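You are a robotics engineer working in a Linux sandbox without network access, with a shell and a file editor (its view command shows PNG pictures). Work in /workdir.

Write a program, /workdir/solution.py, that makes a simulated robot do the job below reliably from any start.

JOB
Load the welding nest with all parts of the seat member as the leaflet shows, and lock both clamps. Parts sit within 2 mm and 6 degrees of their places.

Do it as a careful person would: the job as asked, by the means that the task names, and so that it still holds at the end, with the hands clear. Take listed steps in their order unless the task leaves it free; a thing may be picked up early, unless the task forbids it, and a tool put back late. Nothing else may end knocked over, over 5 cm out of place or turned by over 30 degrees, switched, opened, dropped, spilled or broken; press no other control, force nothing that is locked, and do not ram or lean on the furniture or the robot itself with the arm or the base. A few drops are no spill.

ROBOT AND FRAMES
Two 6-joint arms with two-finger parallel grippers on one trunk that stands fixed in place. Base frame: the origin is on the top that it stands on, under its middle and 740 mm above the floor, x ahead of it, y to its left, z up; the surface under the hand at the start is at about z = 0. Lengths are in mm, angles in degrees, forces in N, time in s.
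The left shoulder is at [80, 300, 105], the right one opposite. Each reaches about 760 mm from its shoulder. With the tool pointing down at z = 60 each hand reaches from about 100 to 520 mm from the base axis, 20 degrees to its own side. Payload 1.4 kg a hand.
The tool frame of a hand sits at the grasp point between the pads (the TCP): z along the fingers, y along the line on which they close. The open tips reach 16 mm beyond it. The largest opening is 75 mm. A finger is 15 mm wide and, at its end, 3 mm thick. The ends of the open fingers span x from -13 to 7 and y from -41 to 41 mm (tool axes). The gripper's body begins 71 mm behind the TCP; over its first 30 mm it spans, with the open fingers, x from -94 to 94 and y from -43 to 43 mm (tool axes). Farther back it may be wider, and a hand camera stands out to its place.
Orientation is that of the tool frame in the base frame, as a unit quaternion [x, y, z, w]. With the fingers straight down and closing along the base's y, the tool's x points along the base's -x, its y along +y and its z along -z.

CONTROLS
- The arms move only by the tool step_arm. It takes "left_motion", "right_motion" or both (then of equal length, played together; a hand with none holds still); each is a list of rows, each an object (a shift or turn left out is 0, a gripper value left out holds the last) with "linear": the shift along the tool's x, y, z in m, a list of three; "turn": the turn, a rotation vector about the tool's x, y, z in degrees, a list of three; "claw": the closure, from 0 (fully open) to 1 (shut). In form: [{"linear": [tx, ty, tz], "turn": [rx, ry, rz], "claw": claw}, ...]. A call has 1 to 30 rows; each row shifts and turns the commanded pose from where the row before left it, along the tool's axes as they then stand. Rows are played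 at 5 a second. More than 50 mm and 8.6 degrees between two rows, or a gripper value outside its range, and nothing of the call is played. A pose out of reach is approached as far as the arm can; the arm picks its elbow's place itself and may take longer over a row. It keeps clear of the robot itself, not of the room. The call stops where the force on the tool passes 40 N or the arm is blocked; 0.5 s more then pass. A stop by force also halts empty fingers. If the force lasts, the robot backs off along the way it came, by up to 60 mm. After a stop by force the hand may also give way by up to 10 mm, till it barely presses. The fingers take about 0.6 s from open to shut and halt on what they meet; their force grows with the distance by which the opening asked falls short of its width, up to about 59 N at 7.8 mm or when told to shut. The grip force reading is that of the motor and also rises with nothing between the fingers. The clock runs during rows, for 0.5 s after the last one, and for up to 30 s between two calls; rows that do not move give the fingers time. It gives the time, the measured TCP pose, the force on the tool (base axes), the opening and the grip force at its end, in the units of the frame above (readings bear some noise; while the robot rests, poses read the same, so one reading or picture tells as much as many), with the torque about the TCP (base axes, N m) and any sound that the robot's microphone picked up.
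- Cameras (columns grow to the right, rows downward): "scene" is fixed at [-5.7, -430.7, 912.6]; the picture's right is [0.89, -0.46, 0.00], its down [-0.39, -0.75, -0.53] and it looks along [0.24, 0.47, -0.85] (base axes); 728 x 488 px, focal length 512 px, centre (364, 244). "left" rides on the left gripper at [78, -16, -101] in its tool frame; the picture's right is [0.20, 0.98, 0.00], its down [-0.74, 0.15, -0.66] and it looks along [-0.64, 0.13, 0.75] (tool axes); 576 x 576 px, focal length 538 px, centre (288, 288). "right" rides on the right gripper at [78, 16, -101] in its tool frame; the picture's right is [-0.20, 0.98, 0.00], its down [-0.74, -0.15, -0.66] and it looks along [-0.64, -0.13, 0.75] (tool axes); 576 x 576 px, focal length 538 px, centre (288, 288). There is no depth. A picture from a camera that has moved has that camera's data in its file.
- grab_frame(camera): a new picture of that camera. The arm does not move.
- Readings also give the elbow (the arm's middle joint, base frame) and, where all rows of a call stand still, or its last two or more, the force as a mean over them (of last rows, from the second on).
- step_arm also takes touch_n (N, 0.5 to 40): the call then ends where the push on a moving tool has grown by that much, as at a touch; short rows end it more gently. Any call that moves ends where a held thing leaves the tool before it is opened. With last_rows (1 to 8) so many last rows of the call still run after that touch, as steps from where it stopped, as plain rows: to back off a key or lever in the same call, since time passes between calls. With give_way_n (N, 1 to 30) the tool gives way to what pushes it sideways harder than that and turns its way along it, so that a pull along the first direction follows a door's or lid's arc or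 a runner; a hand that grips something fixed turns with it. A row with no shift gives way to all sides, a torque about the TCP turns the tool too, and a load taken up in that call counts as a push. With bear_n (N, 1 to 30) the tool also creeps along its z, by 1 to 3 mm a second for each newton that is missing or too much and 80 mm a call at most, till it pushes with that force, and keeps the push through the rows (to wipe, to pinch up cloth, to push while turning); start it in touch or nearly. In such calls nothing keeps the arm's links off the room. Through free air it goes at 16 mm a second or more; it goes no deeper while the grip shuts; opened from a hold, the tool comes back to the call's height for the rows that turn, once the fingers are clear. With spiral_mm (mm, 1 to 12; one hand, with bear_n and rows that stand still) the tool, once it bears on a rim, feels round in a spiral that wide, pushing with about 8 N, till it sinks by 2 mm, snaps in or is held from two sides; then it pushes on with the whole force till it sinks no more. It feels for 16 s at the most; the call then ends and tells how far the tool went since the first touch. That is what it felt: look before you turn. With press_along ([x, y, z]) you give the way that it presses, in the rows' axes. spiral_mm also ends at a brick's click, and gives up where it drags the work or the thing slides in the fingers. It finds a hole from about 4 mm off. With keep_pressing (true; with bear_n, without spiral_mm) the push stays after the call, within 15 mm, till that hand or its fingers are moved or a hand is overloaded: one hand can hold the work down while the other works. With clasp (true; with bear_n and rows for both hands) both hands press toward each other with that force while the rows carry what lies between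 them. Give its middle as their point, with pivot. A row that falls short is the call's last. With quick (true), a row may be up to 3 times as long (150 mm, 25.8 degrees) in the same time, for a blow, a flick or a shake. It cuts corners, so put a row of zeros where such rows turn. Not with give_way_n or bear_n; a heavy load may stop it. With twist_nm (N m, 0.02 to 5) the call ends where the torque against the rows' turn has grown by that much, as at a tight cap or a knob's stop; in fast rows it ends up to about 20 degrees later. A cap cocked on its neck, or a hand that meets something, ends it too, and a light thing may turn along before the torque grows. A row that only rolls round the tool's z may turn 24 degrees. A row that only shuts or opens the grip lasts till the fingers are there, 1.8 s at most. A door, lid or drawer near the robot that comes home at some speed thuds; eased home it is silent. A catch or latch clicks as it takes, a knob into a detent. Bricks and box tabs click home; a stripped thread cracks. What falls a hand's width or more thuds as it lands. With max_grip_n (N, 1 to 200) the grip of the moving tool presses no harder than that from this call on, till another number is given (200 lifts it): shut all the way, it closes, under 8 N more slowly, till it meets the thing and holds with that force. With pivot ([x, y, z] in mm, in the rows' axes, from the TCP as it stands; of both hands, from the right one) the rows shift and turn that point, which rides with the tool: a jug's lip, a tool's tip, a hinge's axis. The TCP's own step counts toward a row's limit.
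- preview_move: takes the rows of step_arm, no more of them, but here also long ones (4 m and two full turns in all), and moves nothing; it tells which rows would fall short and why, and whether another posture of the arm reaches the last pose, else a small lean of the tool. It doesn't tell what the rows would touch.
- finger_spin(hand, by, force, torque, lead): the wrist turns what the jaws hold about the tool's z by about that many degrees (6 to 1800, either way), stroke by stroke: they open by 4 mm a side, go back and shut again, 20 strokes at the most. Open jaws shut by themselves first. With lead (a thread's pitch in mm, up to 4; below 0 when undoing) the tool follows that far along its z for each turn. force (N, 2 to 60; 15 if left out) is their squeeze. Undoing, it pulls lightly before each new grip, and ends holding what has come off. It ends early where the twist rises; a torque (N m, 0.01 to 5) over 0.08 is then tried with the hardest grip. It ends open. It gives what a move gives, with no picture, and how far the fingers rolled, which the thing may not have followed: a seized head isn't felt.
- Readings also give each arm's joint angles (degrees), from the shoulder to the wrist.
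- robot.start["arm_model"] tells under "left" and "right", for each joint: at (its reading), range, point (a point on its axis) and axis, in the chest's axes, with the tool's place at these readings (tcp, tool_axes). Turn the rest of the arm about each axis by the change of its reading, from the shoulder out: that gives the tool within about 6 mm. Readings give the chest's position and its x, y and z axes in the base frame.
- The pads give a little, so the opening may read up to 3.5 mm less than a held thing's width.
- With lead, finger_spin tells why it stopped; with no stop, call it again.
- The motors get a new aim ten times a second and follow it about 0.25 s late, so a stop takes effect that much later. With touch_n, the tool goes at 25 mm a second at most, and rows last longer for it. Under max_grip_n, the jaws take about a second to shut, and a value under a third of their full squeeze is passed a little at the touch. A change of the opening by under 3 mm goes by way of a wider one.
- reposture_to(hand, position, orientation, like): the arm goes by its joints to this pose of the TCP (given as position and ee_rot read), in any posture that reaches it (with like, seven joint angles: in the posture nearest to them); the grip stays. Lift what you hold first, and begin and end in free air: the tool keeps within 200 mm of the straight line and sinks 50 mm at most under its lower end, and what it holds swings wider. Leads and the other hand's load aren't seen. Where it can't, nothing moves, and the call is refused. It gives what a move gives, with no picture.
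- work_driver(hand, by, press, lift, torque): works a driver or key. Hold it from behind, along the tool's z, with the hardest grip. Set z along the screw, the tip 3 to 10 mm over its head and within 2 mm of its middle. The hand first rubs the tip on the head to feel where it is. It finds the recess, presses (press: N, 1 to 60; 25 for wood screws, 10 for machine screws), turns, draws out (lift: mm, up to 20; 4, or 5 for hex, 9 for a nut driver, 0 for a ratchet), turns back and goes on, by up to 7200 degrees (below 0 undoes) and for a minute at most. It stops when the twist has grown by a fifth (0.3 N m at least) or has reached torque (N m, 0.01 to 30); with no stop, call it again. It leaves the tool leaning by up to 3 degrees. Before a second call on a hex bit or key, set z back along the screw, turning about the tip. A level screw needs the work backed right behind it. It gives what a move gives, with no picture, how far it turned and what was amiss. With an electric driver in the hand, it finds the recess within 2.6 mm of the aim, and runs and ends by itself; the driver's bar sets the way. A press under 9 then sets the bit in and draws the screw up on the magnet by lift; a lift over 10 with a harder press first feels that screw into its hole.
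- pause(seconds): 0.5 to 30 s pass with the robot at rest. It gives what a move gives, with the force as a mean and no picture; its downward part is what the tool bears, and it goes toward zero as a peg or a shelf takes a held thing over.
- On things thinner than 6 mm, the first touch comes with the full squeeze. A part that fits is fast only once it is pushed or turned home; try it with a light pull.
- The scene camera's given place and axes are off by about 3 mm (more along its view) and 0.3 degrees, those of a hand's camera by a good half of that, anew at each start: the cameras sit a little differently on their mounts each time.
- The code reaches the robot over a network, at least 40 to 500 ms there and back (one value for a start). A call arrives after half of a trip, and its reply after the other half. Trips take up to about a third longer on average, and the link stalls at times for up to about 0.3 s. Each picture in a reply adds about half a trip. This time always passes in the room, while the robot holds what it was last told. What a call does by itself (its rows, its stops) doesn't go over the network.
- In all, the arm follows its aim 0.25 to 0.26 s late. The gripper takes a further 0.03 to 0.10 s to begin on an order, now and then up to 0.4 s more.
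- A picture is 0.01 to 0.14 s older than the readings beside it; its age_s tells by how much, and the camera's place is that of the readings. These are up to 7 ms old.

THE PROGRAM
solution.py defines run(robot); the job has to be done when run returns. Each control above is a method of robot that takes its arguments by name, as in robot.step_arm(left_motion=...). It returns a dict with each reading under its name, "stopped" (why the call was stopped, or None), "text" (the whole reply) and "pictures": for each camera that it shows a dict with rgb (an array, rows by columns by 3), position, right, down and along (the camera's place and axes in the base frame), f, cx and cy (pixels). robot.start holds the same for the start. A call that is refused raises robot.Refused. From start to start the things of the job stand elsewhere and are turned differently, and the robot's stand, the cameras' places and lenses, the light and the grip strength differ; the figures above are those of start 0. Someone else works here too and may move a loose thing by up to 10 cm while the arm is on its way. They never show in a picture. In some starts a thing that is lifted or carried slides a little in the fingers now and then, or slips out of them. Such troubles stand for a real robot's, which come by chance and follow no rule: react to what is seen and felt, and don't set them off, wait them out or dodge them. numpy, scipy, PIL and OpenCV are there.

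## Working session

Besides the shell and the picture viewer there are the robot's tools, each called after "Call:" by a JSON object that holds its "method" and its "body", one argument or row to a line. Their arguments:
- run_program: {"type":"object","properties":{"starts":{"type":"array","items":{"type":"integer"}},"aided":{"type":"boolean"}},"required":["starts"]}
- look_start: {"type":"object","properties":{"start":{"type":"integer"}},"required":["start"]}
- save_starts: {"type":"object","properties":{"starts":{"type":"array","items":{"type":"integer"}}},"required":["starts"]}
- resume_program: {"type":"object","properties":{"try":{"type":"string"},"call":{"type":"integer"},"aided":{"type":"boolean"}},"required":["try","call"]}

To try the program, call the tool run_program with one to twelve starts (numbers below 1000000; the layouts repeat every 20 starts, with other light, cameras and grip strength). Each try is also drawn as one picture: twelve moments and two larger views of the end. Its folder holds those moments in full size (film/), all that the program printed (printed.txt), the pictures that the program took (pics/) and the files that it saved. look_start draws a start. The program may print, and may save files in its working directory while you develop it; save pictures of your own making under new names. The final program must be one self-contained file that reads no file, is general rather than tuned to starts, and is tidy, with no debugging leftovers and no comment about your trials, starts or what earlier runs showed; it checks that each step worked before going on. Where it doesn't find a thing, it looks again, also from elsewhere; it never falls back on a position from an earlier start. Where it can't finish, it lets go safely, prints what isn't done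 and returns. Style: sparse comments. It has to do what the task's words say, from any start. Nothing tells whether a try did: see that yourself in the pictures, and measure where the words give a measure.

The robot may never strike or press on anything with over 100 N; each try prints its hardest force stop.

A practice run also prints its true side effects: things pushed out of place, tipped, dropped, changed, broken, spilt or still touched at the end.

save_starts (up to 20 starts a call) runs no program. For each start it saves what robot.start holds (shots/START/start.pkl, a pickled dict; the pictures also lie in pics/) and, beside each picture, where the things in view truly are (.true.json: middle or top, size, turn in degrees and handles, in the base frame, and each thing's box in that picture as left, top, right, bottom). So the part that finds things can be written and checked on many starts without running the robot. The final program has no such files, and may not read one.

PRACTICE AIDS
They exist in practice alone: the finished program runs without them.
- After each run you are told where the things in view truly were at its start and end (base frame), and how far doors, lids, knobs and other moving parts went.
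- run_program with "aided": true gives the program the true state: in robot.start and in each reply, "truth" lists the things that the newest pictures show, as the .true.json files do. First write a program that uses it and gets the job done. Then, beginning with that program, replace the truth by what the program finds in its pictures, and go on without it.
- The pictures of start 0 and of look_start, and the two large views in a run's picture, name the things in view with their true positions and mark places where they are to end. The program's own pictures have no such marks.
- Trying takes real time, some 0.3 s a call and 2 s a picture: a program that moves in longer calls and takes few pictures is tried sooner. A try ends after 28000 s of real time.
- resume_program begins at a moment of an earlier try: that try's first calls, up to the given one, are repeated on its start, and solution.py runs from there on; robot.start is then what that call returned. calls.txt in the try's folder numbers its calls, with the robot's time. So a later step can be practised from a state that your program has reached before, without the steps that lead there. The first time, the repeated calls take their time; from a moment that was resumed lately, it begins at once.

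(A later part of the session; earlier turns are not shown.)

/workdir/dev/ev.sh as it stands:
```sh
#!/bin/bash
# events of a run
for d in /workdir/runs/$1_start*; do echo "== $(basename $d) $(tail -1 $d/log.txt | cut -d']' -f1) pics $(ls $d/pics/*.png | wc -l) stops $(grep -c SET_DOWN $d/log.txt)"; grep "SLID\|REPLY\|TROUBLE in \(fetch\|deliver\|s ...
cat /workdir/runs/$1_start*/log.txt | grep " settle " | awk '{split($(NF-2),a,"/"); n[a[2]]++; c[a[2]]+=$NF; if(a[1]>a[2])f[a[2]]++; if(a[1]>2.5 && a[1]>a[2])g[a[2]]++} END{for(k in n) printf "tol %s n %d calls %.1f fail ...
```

```bash
cd /workdir; cat src/f_arm.py src/d_chart.py
```

```text
# ---------------------------------------------------------------- arms

DOWN = np.diag([-1.0, 1, -1])
LINKS = np.array([(20, 0, 0), (0, 0, 264), (245, 0, 60), (74, 0, 0), (0, 0, 0), (166.3, 0, -44)])
FRICTION, FRICTION_PER_NM = np.array([0.3, 0.38, 0.76, 1.25, 1.0, 0.85]), np.array([0, 0.14, 0.08, 0, 0, 0])
BACKLASH = np.array([0.16, 0.04, 0.02, 0.1, 0.1, 0.03])
DRIFT = np.array([0.12, 0.12, 0.15, 0.2, 0.2, 0.2])
WOBBLE = np.array([1.2, 1.2, 1.2, 0.4, 0.4, 0.4])
FLEX = np.array([0, 0.1, 0.1, 0.4, 0.2, 0])
SOFTNESS = np.array([0.4, 0.4, 0.4, 2.3, 2.3, 2.3])
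PARKED = (-10, -11, 79, 0, 0)


class Trouble(Exception):
    """A step did not work."""


def chain(q):
    """The tool's pose and the joints' points and axes, from the arm's first joint."""
    R, p, points, axes = np.eye(3), np.zeros(3), [], []
    for angle, axis, link in zip(q, (2, 1, 1, 1, 2, 0), LINKS):
        points.append(p)
        axes.append(R[:, axis])
        R = R @ (rx, ry, rz)[axis](angle)
        p = p + R @ link
    return frame(R @ ry(90), p), np.array(points), np.array(axes)


def unchain(T):
    """The joint angles for a tool pose, or None."""
    x, y, z = apply(T, (-44, 0, -166.3))
    swing = math.atan2(y, x)
    M = rz(-math.degrees(swing)) @ T[:3, :3] @ ry(-90)
    pitch = math.atan2(-M[2, 0], M[0, 0])
    r, z = math.hypot(x, y) - 20 - 74 * math.cos(pitch), z + 74 * math.sin(pitch)
    upper, fore, span = 264, math.hypot(245, 60), math.hypot(r, z)
    if not 40 < span < upper + fore - 3:
        return None
    shoulder = math.atan2(r, z) - math.acos((upper ** 2 + span ** 2 - fore ** 2) / (2 * upper * span))
    elbow = math.asin((upper ** 2 + fore ** 2 - span ** 2) / (2 * upper * fore)) + math.atan2(60, 245)
    return np.degrees([swing, shoulder, elbow, pitch - shoulder - elbow,
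                       math.asin(np.clip(M[1, 0], -1, 1)), math.atan2(-M[1, 2], M[1, 1])])


def torques(q, masses):
    """What masses at the elbow, wrist and tool put on each joint, in N m."""
    T, points, axes = chain(q)
    total = np.zeros(6)
    for mass, place, joints in zip(masses, (points[2], points[4], T[:3, 3]), (2, 4, 6)):
        lever = place - points[:joints]
        total[:joints] += 0.00981 * mass * (lever[:, 0] * axes[:joints, 1] - lever[:, 1] * axes[:joints, 0])
    return total


class Arm:
    """An arm steered by its joints: q is where they read, aim is where they are told to be."""

    def __init__(self, robot, side, estimate):
        self.robot, self.side, self.estimate = robot, side, estimate
        self.sign = 1 if side == 'left' else -1
        self.limits = np.array([(-147, 147), (-87, 117), (-87, 84), (-87.4, 87.4), (-87, 87), (-117, 117)]).T
        self.offsets, self.drift = estimate.add([1.3] * 6), estimate.add(DRIFT)
        self.flex, self.foot = estimate.add([0, 0.08, 0.2, 0.4, 0.35, 0]), estimate.add([6, 3, 4])
        self.tip, self.wobble = estimate.add([1, 1, 2.5, 0.5, 0.5, 0.6]), estimate.add(WOBBLE)
        estimate.mean[self.flex], estimate.mean[self.tip[3]] = FLEX, -0.7 * self.sign
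        self.base = np.rint(robot.start[side + '_position'] - chain(self.angles(robot.start))[0][:3, 3])
        self.read(robot.start)
        self.aim, self.slack = self.q.copy(), np.zeros(6)
        self.held, self.grasp, self.load, self.tried = None, None, 0.0, False
        self.adrift = False

    def angles(self, reply):
        a, s = reply[self.side + '_joint angles'], self.sign
        return np.array([-s * a[0], a[1], a[3] - 90, a[4], s * (a[5] - 90), -s * a[6]])

    def read(self, reply):
        q = self.angles(reply)
        T, points, axes = chain(q)
        J = np.radians(np.cross(axes, T[:3, 3] - points))
        self.q = q + J @ np.linalg.solve(J.T @ J + 4 * np.eye(3), reply[self.side + '_position'] - self.base - T[:3, 3])
        self.posture = list(reply[self.side + '_joint angles'])
        self.width, self.force = reply[self.side + '_width'], np.array(reply[self.side + '_wrist_force'])

    def reckon(self, tool):
        q = unchain(shift(*-self.base) @ tool)
        if q is not None and np.abs(q - self.q).max() < 3:
            self.q = q

    def strain(self, q):
        return torques(q, (1.15, 1.25, 0.35 + self.load))

    def friction(self, q):
        return FRICTION + FRICTION_PER_NM * np.abs(self.strain(q))

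    def sag(self, q):
        return SOFTNESS * torques(q, (0, 0, self.load)) + (0, 0, 0.15, 0, 0, 0)

    def states(self):
        return [*self.offsets, *self.drift, *self.flex, *self.foot, *self.tip, *self.wobble]

    def pose(self, q=None):
        """Where the tool truly is at these readings, as far as the pictures have told."""
        q, x = self.q if q is None else q, self.estimate.mean
        q = q + x[self.offsets] + x[self.drift] + x[self.flex] * (self.strain(q) - (0, 4.5, 3.7, 0, 0, 0)) - self.slack
        return shift(*self.base + x[self.foot]) @ nudge(chain(q)[0], x[self.tip] + x[self.wobble])

    def hand(self):
        hand = make_hand(round(self.width), self.sign)
        return hand.joined(self.held.kind.hull, self.held.local()) if self.held else hand

    def links(self, q=None):
        """The arm as capsules: both ends and a radius."""
        q = self.q if q is None else q
        _, points, axes = chain(q)
        _, shoulder, elbow, wrist, hand, _ = self.base + points
        bend = elbow + rz(q[0]) @ ry(q[1] + q[2]) @ (30, 0, 45)
        return [(shoulder, elbow, 47), (elbow, bend, 52), (bend, wrist, 48), (wrist, hand, 48), (hand, hand + 45 * axes[4], 42)]

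    def column(self):
        return self.base * (1, 1, 0), self.base, 50

    def plate(self):
        return np.mgrid[-40:41:10, -104:105:8, 8:9].reshape(3, -1).T + self.base * (1, 1, 0)

    def leeway(self, q):
        return -1 if q is None else min((q - self.limits[0]).min(), (self.limits[1] - q).min())

    def joints(self, T, leeway=1.0, rounds=2):
        """The readings at which the tool is at T, or None."""
        q = unchain(shift(*-self.base) @ T)
        for _ in range(rounds):
            if q is not None and self.leeway(q) > -12:
                q = unchain(chain(q)[0] @ inv(self.pose(q)) @ T)
        return q if self.leeway(q) >= leeway else None

    def joints_near(self, T, rounds=2):
        """As joints, but the tool leans outward as far as it must."""
        x, y, _ = T[:3, 3] - self.base
        for lean in range(0, 45, 4):
            q = self.joints(frame(rot(lean * unit(np.array([y, -x, 0]))) @ T[:3, :3], T[:3, 3]), 2.0, rounds)
            if q is not None:
                return q
        return None

    def call(self, control, **arguments):
        try:
            reply = control(**arguments)
        except self.robot.Refused as refusal:
            raise Trouble(str(refusal)) from refusal
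        self.read(reply)
        if reply['stopped']:
            self.aim, self.adrift = self.q.copy(), True
            raise Trouble(reply['stopped'])

    def play(self, rows, **options):
        for k in range(0, len(rows), 30):
            self.call(self.robot.step_arm, **{self.side + '_motion': rows[k:k + 30]}, **options)

    def anchor(self):
        """Rows are relative and their errors add up, so command the aim outright now and then."""
        T, self.adrift = chain(self.aim)[0], False
        try:
            self.call(self.robot.reposture_to, hand=self.side, position=(self.base + T[:3, 3]).tolist(),
                      orientation=Rotation.from_matrix(T[:3, :3]).as_quat().tolist(), like=self.posture)
        except Trouble:
            if self.adrift:
                raise

    def steer(self, aims, rest):
        aims = [self.aim, *np.clip(aims, *self.limits)]
        start = self.q
        try:
            self.play([row for a, b in zip(aims, aims[1:]) for row in make_rows(chain(a)[0], chain(b)[0])] + [{}] * rest)
            self.aim = aims[-1]
        finally:
            self.slack = np.clip(self.slack + self.q - start, -BACKLASH, BACKLASH)
            self.estimate.fade(self.drift, DRIFT, 0.97 * math.exp(-norm(self.q - start) / 60))
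            self.estimate.fade(self.wobble, WOBBLE, math.exp(-norm(self.q - start) / 60))

    def follow(self, path, pace=35):
        """Go through these joint angles, leading each joint by what its friction holds back."""
        if any(q is None for q in path):
            raise Trouble('out of reach')
        aims, q = [], self.q
        lead = self.aim - q + self.sag(q)
        for goal in path:
            way = goal - q
            span = gap(chain(q)[0], chain(goal)[0])
            count = math.ceil(max(norm(span[:3]), 5 * norm(span[3:]), 5 * np.abs(way).max(), 1) / pace)
            for q in np.linspace(q, goal, count + 1)[1:]:
                lead = self.friction(q) * np.clip(lead / self.friction(q) + 5 * way / count, -1, 1)
                aims.append(q + lead - self.sag(q))
        self.steer(aims, 4 if np.abs(way).max() > 1.5 else 1)
        self.slack = np.where(np.abs(way) > 1, np.sign(way) * BACKLASH, self.slack)

    def move(self, T, pace=20):
        """Go straight to T."""
        start = self.pose()
        way = gap(start, T)
        steps = np.linspace(0, 1, 2 + int(norm(way[:3]) / 20))[1:-1]
        path = [self.joints_near(nudge(start, s * way)) for s in steps]
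        goal = self.joints(T, 0.5)
        self.follow(path + [self.joints_near(T) if goal is None else goal], pace)

    def errors(self, T, points, q=None):
        return (apply(self.pose(q), points) - apply(T, points)) * (1, 1, 0.6)

    def correction(self, T, points):
        """The turns of as few joints as will do to bring these points of the tool to where they lie at T."""
        def residual(q):
            return np.r_[self.errors(T, points, q).ravel() / len(points) ** 0.5, 0.35 * gap(T, self.pose(q))[3:]]

        now = residual(self.q)
        J = np.array([10 * (residual(self.q + step) - now) for step in 0.1 * np.eye(6)]).T
        prices = np.array([0.08, 0.15, np.interp(self.q[2], (-55, -20), (0.9, 0.2)), 0.08, 0.05, 0.05])
        options = []
        for used in itertools.product((0, 1), repeat=6):
            way = -np.linalg.solve((J * used).T @ (J * used) + 0.05 * np.eye(6), (J * used).T @ now)
            options.append((norm(now + J @ way) + prices @ used, way))
        return least(options[1:])[1]

    def settle(self, T, tolerance, points=((0, 0, 10),), tries=10):
        """Correct the last millimetres by kicks, since a steady push makes a stuck joint jump too far."""
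        boosts, misses = np.zeros((2, 6)), [math.inf] * 6
        for _ in range(tries):
            misses.append(norm(self.errors(T, points), 1).max())
            if misses[-1] < tolerance or np.ptp(misses[-6:]) < 0.3:
                break
            start, way = self.q, self.correction(T, points)
            entry = (way > 0).astype(int), range(6)
            kick = np.sign(way) * (1.3 * self.friction(start) + boosts[entry]) + np.clip(0.7 * way, -0.5, 0.5)
            rest = start + way - self.sag(start)
            self.steer([rest + kick, rest], 1)
            shortfall = 0.8 - (self.q - start) / (way + 1e-9)
            boosts[entry] = np.clip(boosts[entry] + 0.45 * (np.abs(way) > 0.07) * np.clip(shortfall, -1, 1), -0.7, 1.3)
        return norm(self.errors(T, points), 1).max()

    def open_to(self, width):
        if abs(width - self.width) > 2:
            self.play([{'claw': float(np.clip(1 - width / 75, 0, 1))}, {}])


def make_rows(A, B):
    way = gap(A, B)
    count = math.ceil(max(norm(way[:3]) / 48, norm(way[3:]) / 8.4, 1e-9))
    return [{'linear': (rot(-way[3:] * k / count) @ way[:3] / count / 1000).tolist(), 'turn': (way[3:] / count).tolist()}
            for k in range(count)]
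# ---------------------------------------------------------------- finding things on the table

CELL, CORNER = 2, np.array([-100, -900])
GROUND = np.dstack(np.mgrid[CORNER[0]:800:CELL, CORNER[1]:900:CELL, 0:1]).astype(np.float32)


def on_table(place, turn):
    return np.array([place, place, 0.2, 0.1, 0.1, turn])


def blobs(mask, thickness):
    """The cells of each patch that is at least so thick, the largest first."""
    solid = cv2.morphologyEx(mask.astype(np.uint8), cv2.MORPH_OPEN, np.ones((thickness, thickness)))
    count, labels = cv2.connectedComponents(solid)
    cells = np.argwhere(solid)
    return sorted((cells[labels[solid > 0] == k] for k in range(1, count)), key=len, reverse=True)


def classify(rgb, seen):
    """The material in each cell. Steel is less green than the table, or darker where it mirrors the table."""
    greenest = np.argsort(chroma(rgb[seen])[:, 0])
    table = np.median(rgb[seen][greenest[len(greenest) // 6:len(greenest) // 2]], 0)
    red, blue = np.moveaxis(chroma(rgb * table.mean() / table), 2, 0)
    plain = (seen & (np.abs(red) < 0.012) & (np.abs(blue) < 0.03)).astype(np.float32)
    red, light = (layer - cv2.blur(layer * plain, (51, 51)) / (cv2.blur(plain, (51, 51)) + 0.01)
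                  for layer in (red, np.log((rgb.sum(2) + 10) / (table.sum() + 10))))
    steel = np.maximum(red / 0.009, 0) ** 2 + (light / 0.22) ** 2 > 1
    return np.select([~seen, blue > 0.05, red > 0.15, blue < -0.06, np.abs(red - 0.02) > 0.05, steel],
                     [UNSEEN, BLUE, RED, YELLOW, BLACK, STEEL], TABLE)


class Chart:
    """A view laid flat on the table, with the material in each cell that no known thing hides."""

    def __init__(self, view, known, area=True):
        self.view, self.known, self.eye = view, list(known), view.pose[:3, 3].copy()
        masked = copy.copy(view)
        masked.blind = view.blind.copy()
        for body, T in known:
            for solid in body.solids:
                masked.cover(apply(T, solid.points), round(2000 / self.eye[2]))
        pixels = view.project(GROUND).astype(np.float32)
        seen = cv2.remap((~masked.blind).view(np.uint8), pixels, None, cv2.INTER_NEAREST) > 0
        seen &= area & (GROUND[..., 0] > -38) & (norm(GROUND - self.eye, 2) < 2.3 * self.eye[2])
        soft = cv2.remap(cv2.GaussianBlur(view.rgb, (0, 0), 1.3), pixels, None, cv2.INTER_LINEAR,
                         borderMode=cv2.BORDER_REPLICATE)
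        self.materials = classify(soft, seen) if seen.sum() > 1000 else np.full(seen.shape, UNSEEN)

    def outlines(self, body, T):
        for points in [s.points for s in body.solids] if len(body.solids) < 3 else [body.points]:
            points = apply(T, points)
            flat = self.eye[:2] + (points - self.eye)[:, :2] * self.eye[2] / np.maximum(self.eye[2] - points[:, 2:], 20)
            yield cv2.convexHull(np.rint((flat - CORNER) / CELL).astype(np.int32))[:, 0]

    def shadow(self, body, T, grow=0):
        """The cells that a body hides."""
        mask = np.zeros(self.materials.shape, np.uint8)
        for outline in self.outlines(body, T):
            cv2.fillConvexPoly(mask, outline[:, ::-1].copy(), 1)
            cv2.polylines(mask, [outline[:, ::-1].copy()], True, 1, 2 * grow + 1)
        return mask > 0

    def above(self, cells, z):
        """Where on the table something of twice this height stands that hides these cells."""
        flat = CORNER + CELL * cells.mean(0)
        return shift(*flat + (self.eye[:2] - flat) * z / self.eye[2], 0)

    def slide(self, body, T, worth, cells):
        """Shift a body to where it hides the most worth near these cells: that sum, its mean and the pose."""
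        outlines = list(self.outlines(body, T))
        low = np.vstack(outlines).min(0)
        size = np.vstack(outlines).max(0) - low + 1
        stamp = np.zeros(size, np.float32)
        for outline in outlines:
            cv2.fillConvexPoly(stamp, (outline - low)[:, ::-1].copy(), 1)
        first, last = np.maximum(cells.min(0) - size // 2 - 2, 0), cells.max(0) + size // 2 + 3
        window = worth[first[0]:last[0], first[1]:last[1]]
        if (window.shape < size).any() or stamp.sum() > 4 * len(cells):
            return 0, 0, T
        _, gain, _, place = cv2.minMaxLoc(cv2.matchTemplate(window, stamp, cv2.TM_CCORR))
        return gain, gain / stamp.sum(), shift(*CELL * (first + place[::-1] - low), 0) @ T

    def likeness(self, kind, T):
        """The share of a part that is in sight, and how well its colour and the table round it show there."""
        inside = self.shadow(kind.body, T)
        within, around = self.materials[inside], self.materials[self.shadow(kind.body, T, 4) & ~inside]
        shown = (within != UNSEEN).sum() + 1
        return shown / (len(within) + 1), (within == kind.material).sum() / shown - (around == kind.material).sum() / (len(around) + 1)

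    def explain(self, cells, material):
        """The part that best explains a patch, as its kind and fit; or None."""
        worth = np.select([self.materials == material, self.materials == TABLE], [1, -1], -0.15).astype(np.float32)
        guesses = [(*self.slide(kind.body, self.above(cells, kind.body.high[2] / 2) @ pose, worth, cells), kind)
                   for kind in KINDS if kind.material == material for pose in kind.lying]
        guesses = sorted((guess for guess in guesses if guess[1] > 0.25), key=lambda guess: -guess[0])
        best, tried = (0, None), []
        for gain, _, T, kind in guesses:
            if gain ** 0.7 * 0.9 < best[0] or len(tried) == 8:
                break
            if any(kind is other and kind.apart(T, pose) < 12 + kind.reach / 5 for other, pose in tried):
                continue
            tried.append((kind, T))
            fit = locate(self.view, kind.body, T, [4, 4, 2, 1, 1, 4 + 200 / kind.reach], self.known, 3.0, 500, 2)
            share, likeness = self.likeness(kind, fit.pose)
            if fit.score > np.interp(share, (0.28, 0.3, 0.55, 0.6), (1, 0.7, 0.68, 0.6)) and likeness > 0.4:
                value = max(worth[self.shadow(kind.body, fit.pose)].sum(), 0) ** 0.7 * fit.score
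                best = max(best, (value, (kind, fit)), key=lambda option: option[0])
        return best[1]

    def parts(self):
        found = []
        for material in (YELLOW, STEEL):
            untried = np.ones(self.materials.shape, bool)
            while True:
                patches = blobs((self.materials == material) & untried, 3)
                if not patches or len(patches[0]) < 35:
                    break
                find = self.explain(patches[0], material)
                if find:
                    found.append(find)
                    self.known.append((find[0].body, find[1].pose))
                    self.materials[self.shadow(*self.known[-1], 2)] = UNSEEN
                else:
                    untried[tuple(patches[0].T)] = False
        return found

    def turn_about(self, body, T, spread, yaws):
        fits = [locate(self.view, body, T @ frame(rz(yaw)), [spread, spread, 3, 0.5, 0.5, 9], self.known) for yaw in yaws]
        return max(fits, key=lambda fit: fit.score * min(1, 2 * fit.share))

    def nest(self, body):
        blue = blobs(self.materials == BLUE, 5)
        if not blue:
            return Fit(None)
        cells = np.vstack([c for c in blue if norm(c.mean(0) - blue[0].mean(0)) < 250 / CELL])
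        return self.turn_about(body, self.above(cells, 12) @ shift(-15, 0, 0), 20, range(0, 360, 30))

    def leaflet(self):
        bright = cv2.blur(self.view.rgb.min(2), (5, 5)) * ~self.view.blind
        paper = blobs(bright > 0.85 * np.percentile(bright, 97), 5)
        if not paper:
            return Fit(None)
        x, y, _ = self.view.on_plane(paper[0].mean(0)[::-1], 132)
        return self.turn_about(LEAFLET, shift(x + 22, y, 0), 30, range(-135, -44, 15))
```

```bash
cd /workdir; cat src/c_vision.py; cat dev/hooks.py
```

```text
# ---------------------------------------------------------------- fitting models to pictures

def chroma(rgb):
    rgb = np.asarray(rgb, np.float32)
    r, g, b = rgb[..., 0], rgb[..., 1], rgb[..., 2]
    return np.stack([r - g, b - (r + g) / 2], -1) / (r + g + b + 20)[..., None]


class View:
    """A picture with its camera; blind marks the pixels where something is in the way."""

    def __init__(self, picture, pose=None):
        self.rgb = np.asarray(picture['rgb'], np.float32)
        self.height, self.width = self.rgb.shape[:2]
        self.f, self.centre = picture['f'], np.array([picture['cx'], picture['cy']]) - 0.5
        axes = Rotation.from_matrix(np.c_[picture['right'], picture['down'], picture['along']])
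        self.pose = frame(axes.as_matrix(), picture['position']) if pose is None else pose
        self.blind = np.zeros((self.height, self.width), bool)
        self.cache = {}

    def project(self, points):
        local = (points - self.pose[:3, 3]) @ self.pose[:3, :3]
        return self.f * local[..., :2] / np.maximum(local[..., 2:], 1) + self.centre

    def rays(self, pixels):
        flat = (np.asarray(pixels, float) - self.centre) / self.f
        return flat @ self.pose[:3, :2].T + self.pose[:3, 2]

    def on_plane(self, pixels, z):
        rays = self.rays(pixels)
        return self.pose[:3, 3] + rays * (z - self.pose[2, 3]) / np.minimum(rays[..., 2:], -1e-3)

    def shows(self, pixels, border=4):
        u, v = np.rint(pixels).astype(int).T
        inside = (u >= border) & (v >= border) & (u < self.width - border) & (v < self.height - border)
        return inside & ~self.blind[v.clip(0, self.height - 1), u.clip(0, self.width - 1)]

    def cover(self, points, grow=0):
        """Mark what lies behind the hull of these points as unseen."""
        points = points[(points - self.pose[:3, 3]) @ self.pose[:3, 2] > 10]
        if len(points) > 2:
            hull = cv2.convexHull(np.rint(self.project(points)).astype(np.int32))
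            cv2.fillConvexPoly(self.blind.view(np.uint8), hull, 1)
            cv2.polylines(self.blind.view(np.uint8), [hull], True, 1, 2 * grow + 1)

    def cast(self, pixels, bodies):
        """Depth and material of the first thing on each pixel's ray."""
        depth, material = np.full(len(pixels), 1e5), np.full(len(pixels), TABLE)
        rays = self.rays(pixels)
        u, v = pixels.T

        def covered(points):
            outline = self.project(points)
            (u0, v0), (u1, v1) = outline.min(0), outline.max(0)
            return np.flatnonzero((u >= u0) & (u <= u1) & (v >= v0) & (v <= v1))

        for body, T in bodies:
            if not len(covered(apply(T, body.points))):
                continue
            eye, local = apply(inv(T), self.pose[:3, 3]), rays @ T[:3, :3]
            for solid in body.solids:
                near = covered(apply(T, solid.points))
                if not len(near):
                    continue
                slope = local[near] @ solid.planes[:, :3].T + 1e-12
                t = -(solid.planes[:, :3] @ eye + solid.planes[:, 3]) / slope
                enter, leave = np.where(slope < 0, t, 0).max(1), np.where(slope > 0, t, 1e6).min(1)
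                hit = (enter < leave) & (enter < depth[near]) & (leave > 0)
                depth[near[hit]], material[near[hit]] = enter[hit], solid.material
        return depth, material

    def slopes(self, blur):
        """Steps of brightness and of the two chroma channels along columns and rows."""
        if blur not in self.cache:
            soft = cv2.GaussianBlur(self.rgb, (0, 0), blur)
            layers = np.dstack([np.log(soft.sum(2) + 40), chroma(soft)])
            gain = 2.5 * math.hypot(blur, 1.0) / 8
            both = [cv2.Sobel(layers, cv2.CV_32F, k, 1 - k, scale=gain) for k in (1, 0)]
            self.cache[blur] = np.dstack(both) * ~self.blind[..., None]
        return self.cache[blur]


class Outline:
    """Points on the edges of a body that a view should show, with the colour step across each."""

    def __init__(self, view, body, T, others=(), spacing=5.0):
        self.view = view
        eye = apply(inv(T), view.pose[:3, 3])
        e = body.edges
        front = [((eye - e[:, :3]) * e[:, k:k + 3]).sum(1) > 0 for k in (6, 9)]
        e = e[(front[0] != front[1]) | (front[0] & (e[:, 12] > 0))]
        a, along = e[:, :3], e[:, 3:6] - e[:, :3]
        sight = a + along / 2 - eye
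        length = np.minimum(view.f * norm(np.cross(along, sight), 1) / (sight ** 2).sum(1), 900)
        length *= np.minimum(1, body.long_edge / norm(along, 1)) ** 0.7
        ends = np.cumsum(length)
        marks = np.arange(spacing / 2, ends[-1], spacing)
        which = np.searchsorted(ends, marks)
        points = a[which] + along[which] * (1 - (ends[which] - marks) / length[which])[:, None]
        ahead = points + 0.1 * unit(along[which])
        pixels = view.project(apply(T, points))
        depth = (apply(T, points) - view.pose[:3, 3]) @ view.pose[:3, 2]
        keep = view.cast(pixels, [(body, T)])[0] > depth - 0.7
        self.possible = max(1, keep.sum())
        keep &= view.shows(pixels) & (depth > 30)
        keep[keep] = view.cast(pixels[keep], others)[0] > depth[keep] - 3
        points, ahead, pixels, depth = points[keep], ahead[keep], pixels[keep], depth[keep]
        normals = unit(view.project(apply(T, ahead)) - pixels)[:, ::-1] * (1, -1)
        beside = np.vstack([pixels + 1.5 * normals, pixels - 1.5 * normals])
        beyond, materials = (x.reshape(2, -1) for x in view.cast(beside, [(body, T), *others]))
        keep = (beyond.min(0) > depth - 25) & ((materials[0] != materials[1]) | SHEET[materials[0]])
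        self.points, self.ahead, self.normals = points[keep], ahead[keep], normals[keep]
        self.materials = materials[:, keep]
        self.step = TINTS[self.materials[0]] - TINTS[self.materials[1]]
        size = norm(self.step, 1)
        self.probe = (self.step / np.maximum(size, 0.03)[:, None] ** 2).astype(np.float32)
        glossy = body.solids[0].material == YELLOW
        self.coloured = np.interp(size, [0, 0.02, 0.06, 0.1], [0, 0.35, 0.35, 0.65 if glossy else 0.9]).astype(np.float32)

    def __len__(self):
        return len(self.points)

    def evidence(self, slopes, normals, pick=slice(None)):
        """How much the slopes (..., points, 6) look like each point's edge, from -1 to 1."""
        across = slopes[..., :3] * normals[:, :1] + slopes[..., 3:] * normals[:, 1:]
        along = slopes[..., 0] * normals[:, 1] - slopes[..., 3] * normals[:, 0]
        bright = np.maximum(np.abs(across[..., 0]) - np.abs(along), 0) ** 2
        tint = np.clip(1.6 * (across[..., 1] * self.probe[pick, 0] + across[..., 2] * self.probe[pick, 1]), -1, 1)
        return (1 - self.coloured[pick]) * bright / (bright + 0.005) + self.coloured[pick] * tint

    def scores(self, T, moves, blur, most=160):
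        view = self.view
        pick = np.linspace(0, len(self) - 1, min(most, len(self))).astype(int)
        M = inv(view.pose) @ T
        turns = (M[:3, :3] @ rot(moves[:, 3:])).astype(np.float32)
        local = turns @ self.points[pick].T.astype(np.float32) + apply(M, moves[:, :3]).astype(np.float32)[..., None]
        scale = np.float32(view.f) / np.maximum(local[:, 2], 1)
        u = (local[:, 0] * scale + np.float32(view.centre[0] + 0.5)).astype(int).clip(0, view.width - 1)
        v = (local[:, 1] * scale + np.float32(view.centre[1] + 0.5)).astype(int).clip(0, view.height - 1)
        slopes = view.slopes(blur).reshape(-1, 6).take(v * view.width + u, 0)
        return self.evidence(slopes, self.normals[pick].astype(np.float32), pick).mean(1)

    def match(self, T, reach):
        """Edges near each point: their offsets and weights, and how a nudge of T moves the point."""
        view = self.view
        pixels = view.project(apply(T, self.points))
        normals = unit(view.project(apply(T, self.ahead)) - pixels)[:, ::-1] * (1, -1)
        steps = np.arange(-reach, reach + 0.1, 0.5)
        grid = (pixels + steps[:, None, None] * normals).astype(np.float32)
        worth = self.evidence(cv2.remap(view.slopes(1.0), grid, None, cv2.INTER_LINEAR), normals)
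        if 'soft' not in view.cache:
            view.cache['soft'] = cv2.GaussianBlur(view.rgb, (0, 0), 0.7) @ OPPONENT
        side = (1.5 * normals[:, ::-1] * (1, -1)).astype(np.float32)
        profile = sum(cv2.remap(view.cache['soft'], grid + k * side, None, cv2.INTER_CUBIC,
                                borderMode=cv2.BORDER_REPLICATE) for k in (-1, 0, 1))
        change = ndimage.gaussian_filter1d(profile, 1.0, 0, order=1, mode='nearest') ** 2
        strength = np.sqrt(change[..., 0] * (1 - self.coloured) ** 2 + change[..., 1:].sum(2))
        before, here, after = strength[:-2], strength[1:-1], strength[2:]
        peak = (here > before) & (here >= after)
        offsets = steps[1:-1, None] + 0.25 * peak * (after - before) / np.maximum(2 * here - before - after, 1e-6)
        weights = peak * np.maximum(worth[1:-1], 0) ** 2 * np.sqrt(here / (strength.max(0) + 1e-6))
        moved = [view.project(apply(nudge(T, d), self.points)) for d in 0.01 * np.eye(6)]
        return offsets, weights, 100 * ((np.array(moved) - pixels) * normals).sum(2).T


class Fit:
    def __init__(self, pose, score=0.0, share=0.0, count=0, information=np.zeros((6, 6))):
        self.pose, self.score, self.share, self.count, self.information = pose, score, share, count, information


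def nearest_edges(offsets, weights, expected, spread):
    odds = weights * np.exp(-0.5 * ((offsets - expected) / spread) ** 2)
    total = odds.sum(0) + 1e-9
    return (odds * offsets).sum(0) / total, total / (total + 0.08)


def polish(view, body, T, centre, stiffness, others=(), spacing=4.0):
    """Pull a nearly right pose onto the edges, against a spring that ties it to centre."""
    for spreads in ((2.5, 2.0, 1.5, 1.2), (1.2, 0.9, 0.7, 0.7, 0.7)):
        outline = Outline(view, body, T, others, spacing)
        if len(outline) < 8:
            return Fit(T)
        offsets, weights, J = outline.match(T, 3 * math.ceil(spreads[0]))
        d, away = np.zeros(6), gap(centre, T)
        for spread in spreads:
            target, trust = nearest_edges(offsets, weights, J @ d, spread)
            weighted = J.T * trust / (0.7 ** 2 * max(1, trust.sum() / 60))
            information = weighted @ J
            d = np.linalg.solve(information + stiffness, weighted @ target - stiffness @ away)
        T = nudge(T, d)
    score = outline.scores(T, np.zeros((1, 6)), 1.0, 2000)[0]
    return Fit(T, math.sqrt(max(score, 0) * trust.mean()), len(outline) / outline.possible, len(outline), information)


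def locate(view, body, T, spread, others=(), spacing=4.0, tries=1500, keep=3, start=None):
    """Find a body near pose T; spread is the covariance of T, or six standard deviations."""
    spread = np.asarray(spread, float)
    covariance = (np.diag(spread ** 2) if spread.ndim == 1 else spread) + 1e-6 * np.eye(6)
    root, stiffness = np.linalg.cholesky(covariance), np.linalg.inv(covariance)
    if start is not None:
        return polish(view, body, start, T, stiffness, others, spacing)
    outline = Outline(view, body, T, others, spacing)
    if len(outline) < 8:
        return Fit(T)
    pixels = view.project(apply(T, outline.points))
    flow = np.array([(view.project(apply(nudge(T, 0.01 * d), outline.points)) - pixels).ravel() for d in root.T]) * 100
    gains, ways = np.linalg.eigh(flow @ flow.T / len(outline))
    random = np.random.default_rng(0)
    draws = random.normal(size=(tries, 6)) * random.uniform(0.3, 1.6, (tries, 1))
    size = norm(pixels.std(0))
    for blur in [b for b in (5.0, 2.5) if b < min(math.sqrt(gains[-1]), size / 4)] + [1.0]:
        jitter = ways * np.minimum(0.6, 1.2 * blur / np.sqrt(np.abs(gains) + 1e-9))
        for _ in range(2):
            value = outline.scores(T, draws @ root.T, blur) - 0.002 * (draws ** 2).sum(1)
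            best = distinct(draws[np.argsort(-value)[:200]], ways * np.sqrt(np.abs(gains)), 1.5 * blur, 12)
            draws = np.vstack([best, np.repeat(best, 30, 0) + random.normal(size=(30 * len(best), 6)) @ jitter.T])
    starts = distinct(best, ways * np.sqrt(np.abs(gains)), 3.0, keep)
    fits = [polish(view, body, nudge(T, root @ s), T, stiffness, others, spacing) for s in starts]
    return max(fits, key=lambda f: f.score - 0.002 * gap(T, f.pose) @ stiffness @ gap(T, f.pose))


def distinct(draws, metric, apart, most):
    places, free, kept = draws @ metric, np.ones(len(draws), bool), []
    while free.any() and len(kept) < most:
        kept.append(free.argmax())
        free &= norm(places - places[kept[-1]], 1) > apart
    return draws[kept]


# ================================================================ development hooks
import pickle,time,os,traceback
np.set_printoptions(precision=1,suppress=True,linewidth=200)
LOG=dict(moves=[],scenes=[],views=[]);CUR={'n':0,'truth':None,'clock':0,'k':0}
def P(*a):
    with open('log.txt','a') as f: print(f"[{CUR['n']} t{CUR['clock']:.0f} c{time.process_time():.0f}]",*a,file=f)
class Spy:
    def __init__(s,r): s.r=r;s.start=r.start;s.Refused=r.Refused
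    def __getattr__(s,n):
        def f(**k):
            if CUR['n']>1100 or len(LOG['views'])>260 or CUR['k']>22: raise SystemError('dev limit')
            CUR['n']+=1;x=getattr(s.r,n)(**k);CUR['clock']=x.get('clock',CUR['clock'])
            if n=='grab_frame': CUR['truth']=x.get('truth')
            extra=[l for l in x['text'].split('\n') if l and not l.startswith(('left','right','chest','clock','stops so'))]
            if n!='grab_frame' and (x['stopped'] or extra): P('  REPLY',extra)
            return x
        return f
def name_of(t): return t.kind.name.split()[-1] if hasattr(t,'kind') else 'nest' if len(t.body.solids)>8 else 'leaflet' if t.body is LEAFLET else 'lever'
def show(T): return np.r_[T[:3,3],rotvec(rz(-yaw_of(T))@T[:3,:3])[:2],yaw_of(T)]
def overlay(view,items,tag):
    im=(255*(view.rgb/255)**.75).astype(np.uint8)[...,::-1].copy()
    im[view.blind^ndimage.binary_erosion(view.blind)]=(255,100,0)
    for px,col in items:
        for u,v in np.rint(px).astype(int):
            if 0<=u<im.shape[1] and 0<=v<im.shape[0]: im[v,u]=col
    if view.width==view.height: im=im[::-1,::-1].copy()
    cv2.putText(im,tag,(3,14),0,.45,(0,255,255),1)
    os.makedirs('ov',exist_ok=True);cv2.imwrite(f"ov/{view.n:03d}.jpg",im,[cv2.IMWRITE_JPEG_QUALITY,93])
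def wrapm(cls,name):
    def deco(f):
        old=getattr(cls,name,None);setattr(cls,name,lambda s,*a,**k:f(old,s,*a,**k))
    return deco
@wrapm(Bench,'look')
def _(old,s,name):
    v=old(s,name);v.n=CUR['n'];v.items=[];v.tag=str(v.n);v.truth=CUR['truth']
    LOG['views'].append(dict(n=v.n,name=name,pose=v.pose,blind=np.packbits(v.blind),truth=v.truth,q=[a.q for a in s.arms],w=[a.width for a in s.arms],tool=[a.pose() for a in s.arms],obs=[]));v.log=LOG['views'][-1]
    return v
@wrapm(Bench,'observe')
def _(old,s,view,thing,least=0.5,**k):
    before=thing.pose();cam=view.camera.pose();loc=thing.local();others=[(o.body,o.pose()) for o in s.things(thing)]
    f=old(s,view,thing,least,**k);after=view.pose;view.pose=cam
    view.items.append((view.project(apply(f.pose,Outline(view,thing.body,f.pose,others,3).points)),(0,0,255) if f.score<least else (0,255,0) if thing is s.nest else (255,0,255)))
    view.tag+=f' {name_of(thing)} {f.score:.2f}';overlay(view,view.items,view.tag);view.pose=after
    view.log['obs'].append(dict(name=name_of(thing),score=f.score,share=f.share,count=f.count,cam=cam,before=before,fit=f.pose,held=isinstance(thing.parent,Arm)))
    extra=''
    if view.truth and hasattr(thing,'kind'):
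        c=apply(thing.pose(),(thing.body.low+thing.body.high)/2);tr=[t for t in view.truth if t['name']==thing.kind.name]
        if tr and 'nest' in CUR:
            t=min(tr,key=lambda t:norm(t['centre']-c));extra=f"vs truth {apply(CUR['nest']@inv(s.nest.pose()),c)-t['centre']} tilt {t['tilt']}"
    if view.width==view.height or f.score<least: P(f'    see {name_of(thing)} {f.score:.2f} n{f.count} d',gap(before,f.pose),extra)
    return f
@wrapm(Arm,'follow')
def _(old,s,path,*a,**k):
    q0,a0=s.q,s.aim
    try: return old(s,path,*a,**k)
    finally:
        LOG['moves'].append(dict(n=CUR['n'],side=s.side,q0=q0,a0=a0,path=path,q=s.q,aim=s.aim,load=s.load,F=s.force,args=a))
        if path[-1] is not None and CUR.get('verbose'):
            G=s.pose(path[-1]);T=s.pose();P('      at',T[:3,3],'err',T[:3,3]-G[:3,3],rotvec(T[:3,:3]@G[:3,:3].T),'F',s.force,'w',s.width)
@wrapm(Arm,'steer')
def _(old,s,aims,rest):
    q0,a0=s.q,s.aim
    try: return old(s,aims,rest)
    finally:
        if CUR.get('kick'): LOG['moves'].append(dict(n=CUR['n'],side=s.side,q0=q0,a0=a0,path=[aims[-1]+s.sag(q0)],q=s.q,aim=aims[0],load=s.load,F=s.force,args='kick'))
@wrapm(Arm,'settle')
def _(old,s,T,tol,*a,**k):
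    n=CUR['n'];v=CUR.get('verbose');CUR['kick']=1;m=old(s,T,tol,*a,**k);CUR['kick']=0;P(f"    settle {m:.1f}/{tol} in {CUR['n']-n}");return m
@wrapm(Arm,'open_to')
def _(old,s,w,*a,**k):
    r=old(s,w,*a,**k)
    if w==0: P('    width',s.width)
    return r
@wrapm(Grasp,'__init__')
def _(old,s,kind,*a): old(s,kind,*a);s.desc=a
@wrapm(Job,'plan')
def _(old,s,part,pose,gives,*a,**k):
    r=old(s,part,pose,gives,*a,**k);e,arm,grasp,turn=r[:4]
    if not a and arm: P('  plan',name_of(part),show(pose),f'{e:.0f}',*([arm.side,grasp.desc,'q',arm.joints(pose@turn@grasp.pose),f'give {gives.get((arm,grasp),99):.0f}'] if arm else []))
    return r
@wrapm(Job,'choose_stop')
def _(old,s,*a):
    r=old(s,*a);P('  stop',None if r is None else show(r));return r
@wrapm(Job,'see_lever')
def _(old,s,view,clamp):
    r=old(s,view,clamp);T=s.nest.pose()@clamp.at(clamp.angle)
    view.items.append((view.project(apply(T,Outline(view,clamp.body,T,[],3).points)),(0,255,255)));overlay(view,view.items,view.tag)
    P('    clamp',clamp.name,clamp.sure,f'{clamp.angle:.1f}','truth',[t['now'] for t in view.truth or [] if t['name'].startswith(clamp.name[:3]) and 'now' in t]);return r
def traced(name,verbose=0):
    if not hasattr(Job,name): return
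    @wrapm(Job,name)
    def _(old,s,*a,**k):
        P(name.upper(),*[getattr(x,'name',None) or getattr(x,'side','') for x in a]);v=CUR.get('verbose');CUR['verbose']=verbose
        try: return old(s,*a,**k)
        except Trouble as e: P('  TROUBLE in',name,':',e);raise
        finally: CUR['verbose']=v
for n in('load','fetch','deliver','pick','set_down','recover','swing'): traced(n)
for n in('insert','lock'): traced(n,1)
@wrapm(Bench,'review')
def _(old,s,view):
    CUR['k']+=1;before=list(s.parts);old(s,view);overlay(view,view.items,view.tag)
    new=[p for p in s.parts if p not in before];gone=[p for p in before if p not in s.parts]
    f=lambda ps:' '.join(f'{name_of(p)}({p.pose()[0,3]:.0f},{p.pose()[1,3]:.0f};{p.score:.2f})' for p in ps)
    P('  review',view.log['name'],'NEW '+f(new) if new else '','GONE '+f(gone) if gone else '',[sum(p.kind is k for p in s.parts) for k in KINDS],f'doubt {s.doubt.sum()/100:.0f}')
@wrapm(Job,'check_hold')
def _(old,s,arm,*a):
    CUR['k']=0;part=arm.held;before=part.local()
    try:
        r=old(s,arm,*a)
        if not r: P('  NOTE unseen in hand')
        return r
    finally:
        d=gap(before,part.local())
        if norm(d[:3])>5 or norm(d[3:5])>5: P('  SLID',name_of(part),d)
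@wrapm(Job,'check_seat')
def _(old,s,part,*views):
    seat=part.seat
    try: return old(s,part,*views)
    finally: P('  SEAT',name_of(part),gap(seat,part.local()))
@wrapm(Arm,'anchor')
def _(old,s):
    T=s.pose();old(s);P('      anchor',s.pose()[:3,3]-T[:3,3])
@wrapm(Arm,'call')
def _(old,s,c,**k):
    try: return old(s,c,**k)
    except Trouble as e:
        if e.__cause__: P('  NOTE refused',e)
        raise
_run=run
@wrapm(Bench,'__init__')
def _(old,s,r): CUR['job']=s;old(s,r)
def run(robot):
    for t in robot.start.get('truth') or []:
        if t['name']=='red nest clamp': CUR['nest']=shift(*np.array(t['pivot'])-[72,54,93])
    try: (EXPERIMENT or _run)(Spy(robot))
    except Exception as e: P(traceback.format_exc());print('EXC',CUR['n'],repr(e))
    finally:
        j=CUR['job']
        for a in j.arms: P(a.side,'offsets',j.estimate.mean[a.offsets],'flex',10*j.estimate.mean[a.flex],'foot',j.estimate.mean[a.foot],'tip',j.estimate.mean[a.tip])
        LOG['mean']=j.estimate.mean;LOG['nest']=j.nest.pose() if j.nest.base is not None else None
        pickle.dump(LOG,open('log.pkl','wb'))
```

```bash
cd /workdir; dev/ev.sh 021 200 14
```

```text
== 021_start10 [555 t1126 c85 pics 138 stops 1
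[304 t614 c52]   TROUBLE in fetch : the way to the seat bracket is blocked
== 021_start11 [196 t366 c46 pics 38 stops 0
[54 t117 c15]   TROUBLE in fetch : the way to the narrow channel is blocked
[154 t311 c37]   TROUBLE in fetch : the fingers missed the narrow channel
[178 t342 c41]   TROUBLE in fetch : the way to the narrow channel is blocked
    if CUR['n']>1100 or len(LOG['views'])>260 or CUR['k']>22: raise SystemError('dev limit')
SystemError: dev limit
== 021_start17 [512 t930 c109 pics 131 stops 0
[285 t526 c80]   TROUBLE in fetch : the yellow weld nut is not where it was
== 021_start2 [579 t936 c78 pics 135 stops 1
[386 t600 c59]   TROUBLE in fetch : the yellow weld nut is not where it was
== 021_start5 [152 t382 c43 pics 52 stops 0
[69 t162 c23]   REPLY ['stopped in row 3 (left hand): the held thing left the tool; the commanded pose is now the measured one']
[69 t162 c23]   TROUBLE in deliver : stopped in row 3 (left hand): the held thing left the tool; the commanded pose is now the measured one
    if CUR['n']>1100 or len(LOG['views'])>260 or CUR['k']>22: raise SystemError('dev limit')
SystemError: dev limit
== 021_start9 [319 t589 c79 pics 82 stops 0
[105 t182 c23]   TROUBLE in fetch : the crush tube is not where it was
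[163 t269 c31]   TROUBLE in fetch : the way to the short stiffener is blocked
[223 t365 c38]   TROUBLE in deliver : the short stiffener does not sit in its place
[231 t386 c51]   TROUBLE in fetch : the short stiffener is not where it was
    if CUR['n']>1100 or len(LOG['views'])>260 or CUR['k']>22: raise SystemError('dev limit')
SystemError: dev limit
tol 1.2 n 30 calls 2.6 fail 3 bad 3; tol 0.8 n 12 calls 2.8 fail 1 bad 1; tol 0.9 n 38 calls 3.4 fail 1 bad 1; tol 2.0 n 39 calls 0.7 fail 1 bad 1; tol 1.5 n 45 calls 2.2 fail 6 bad 5; tol 2 n 14 calls 0.4 fail 0 bad 0; tol 2.5 n 53 calls 1.3 fail 6 bad 6; tol 3 n 14 calls 0.2 fail 0 bad 0; 
```

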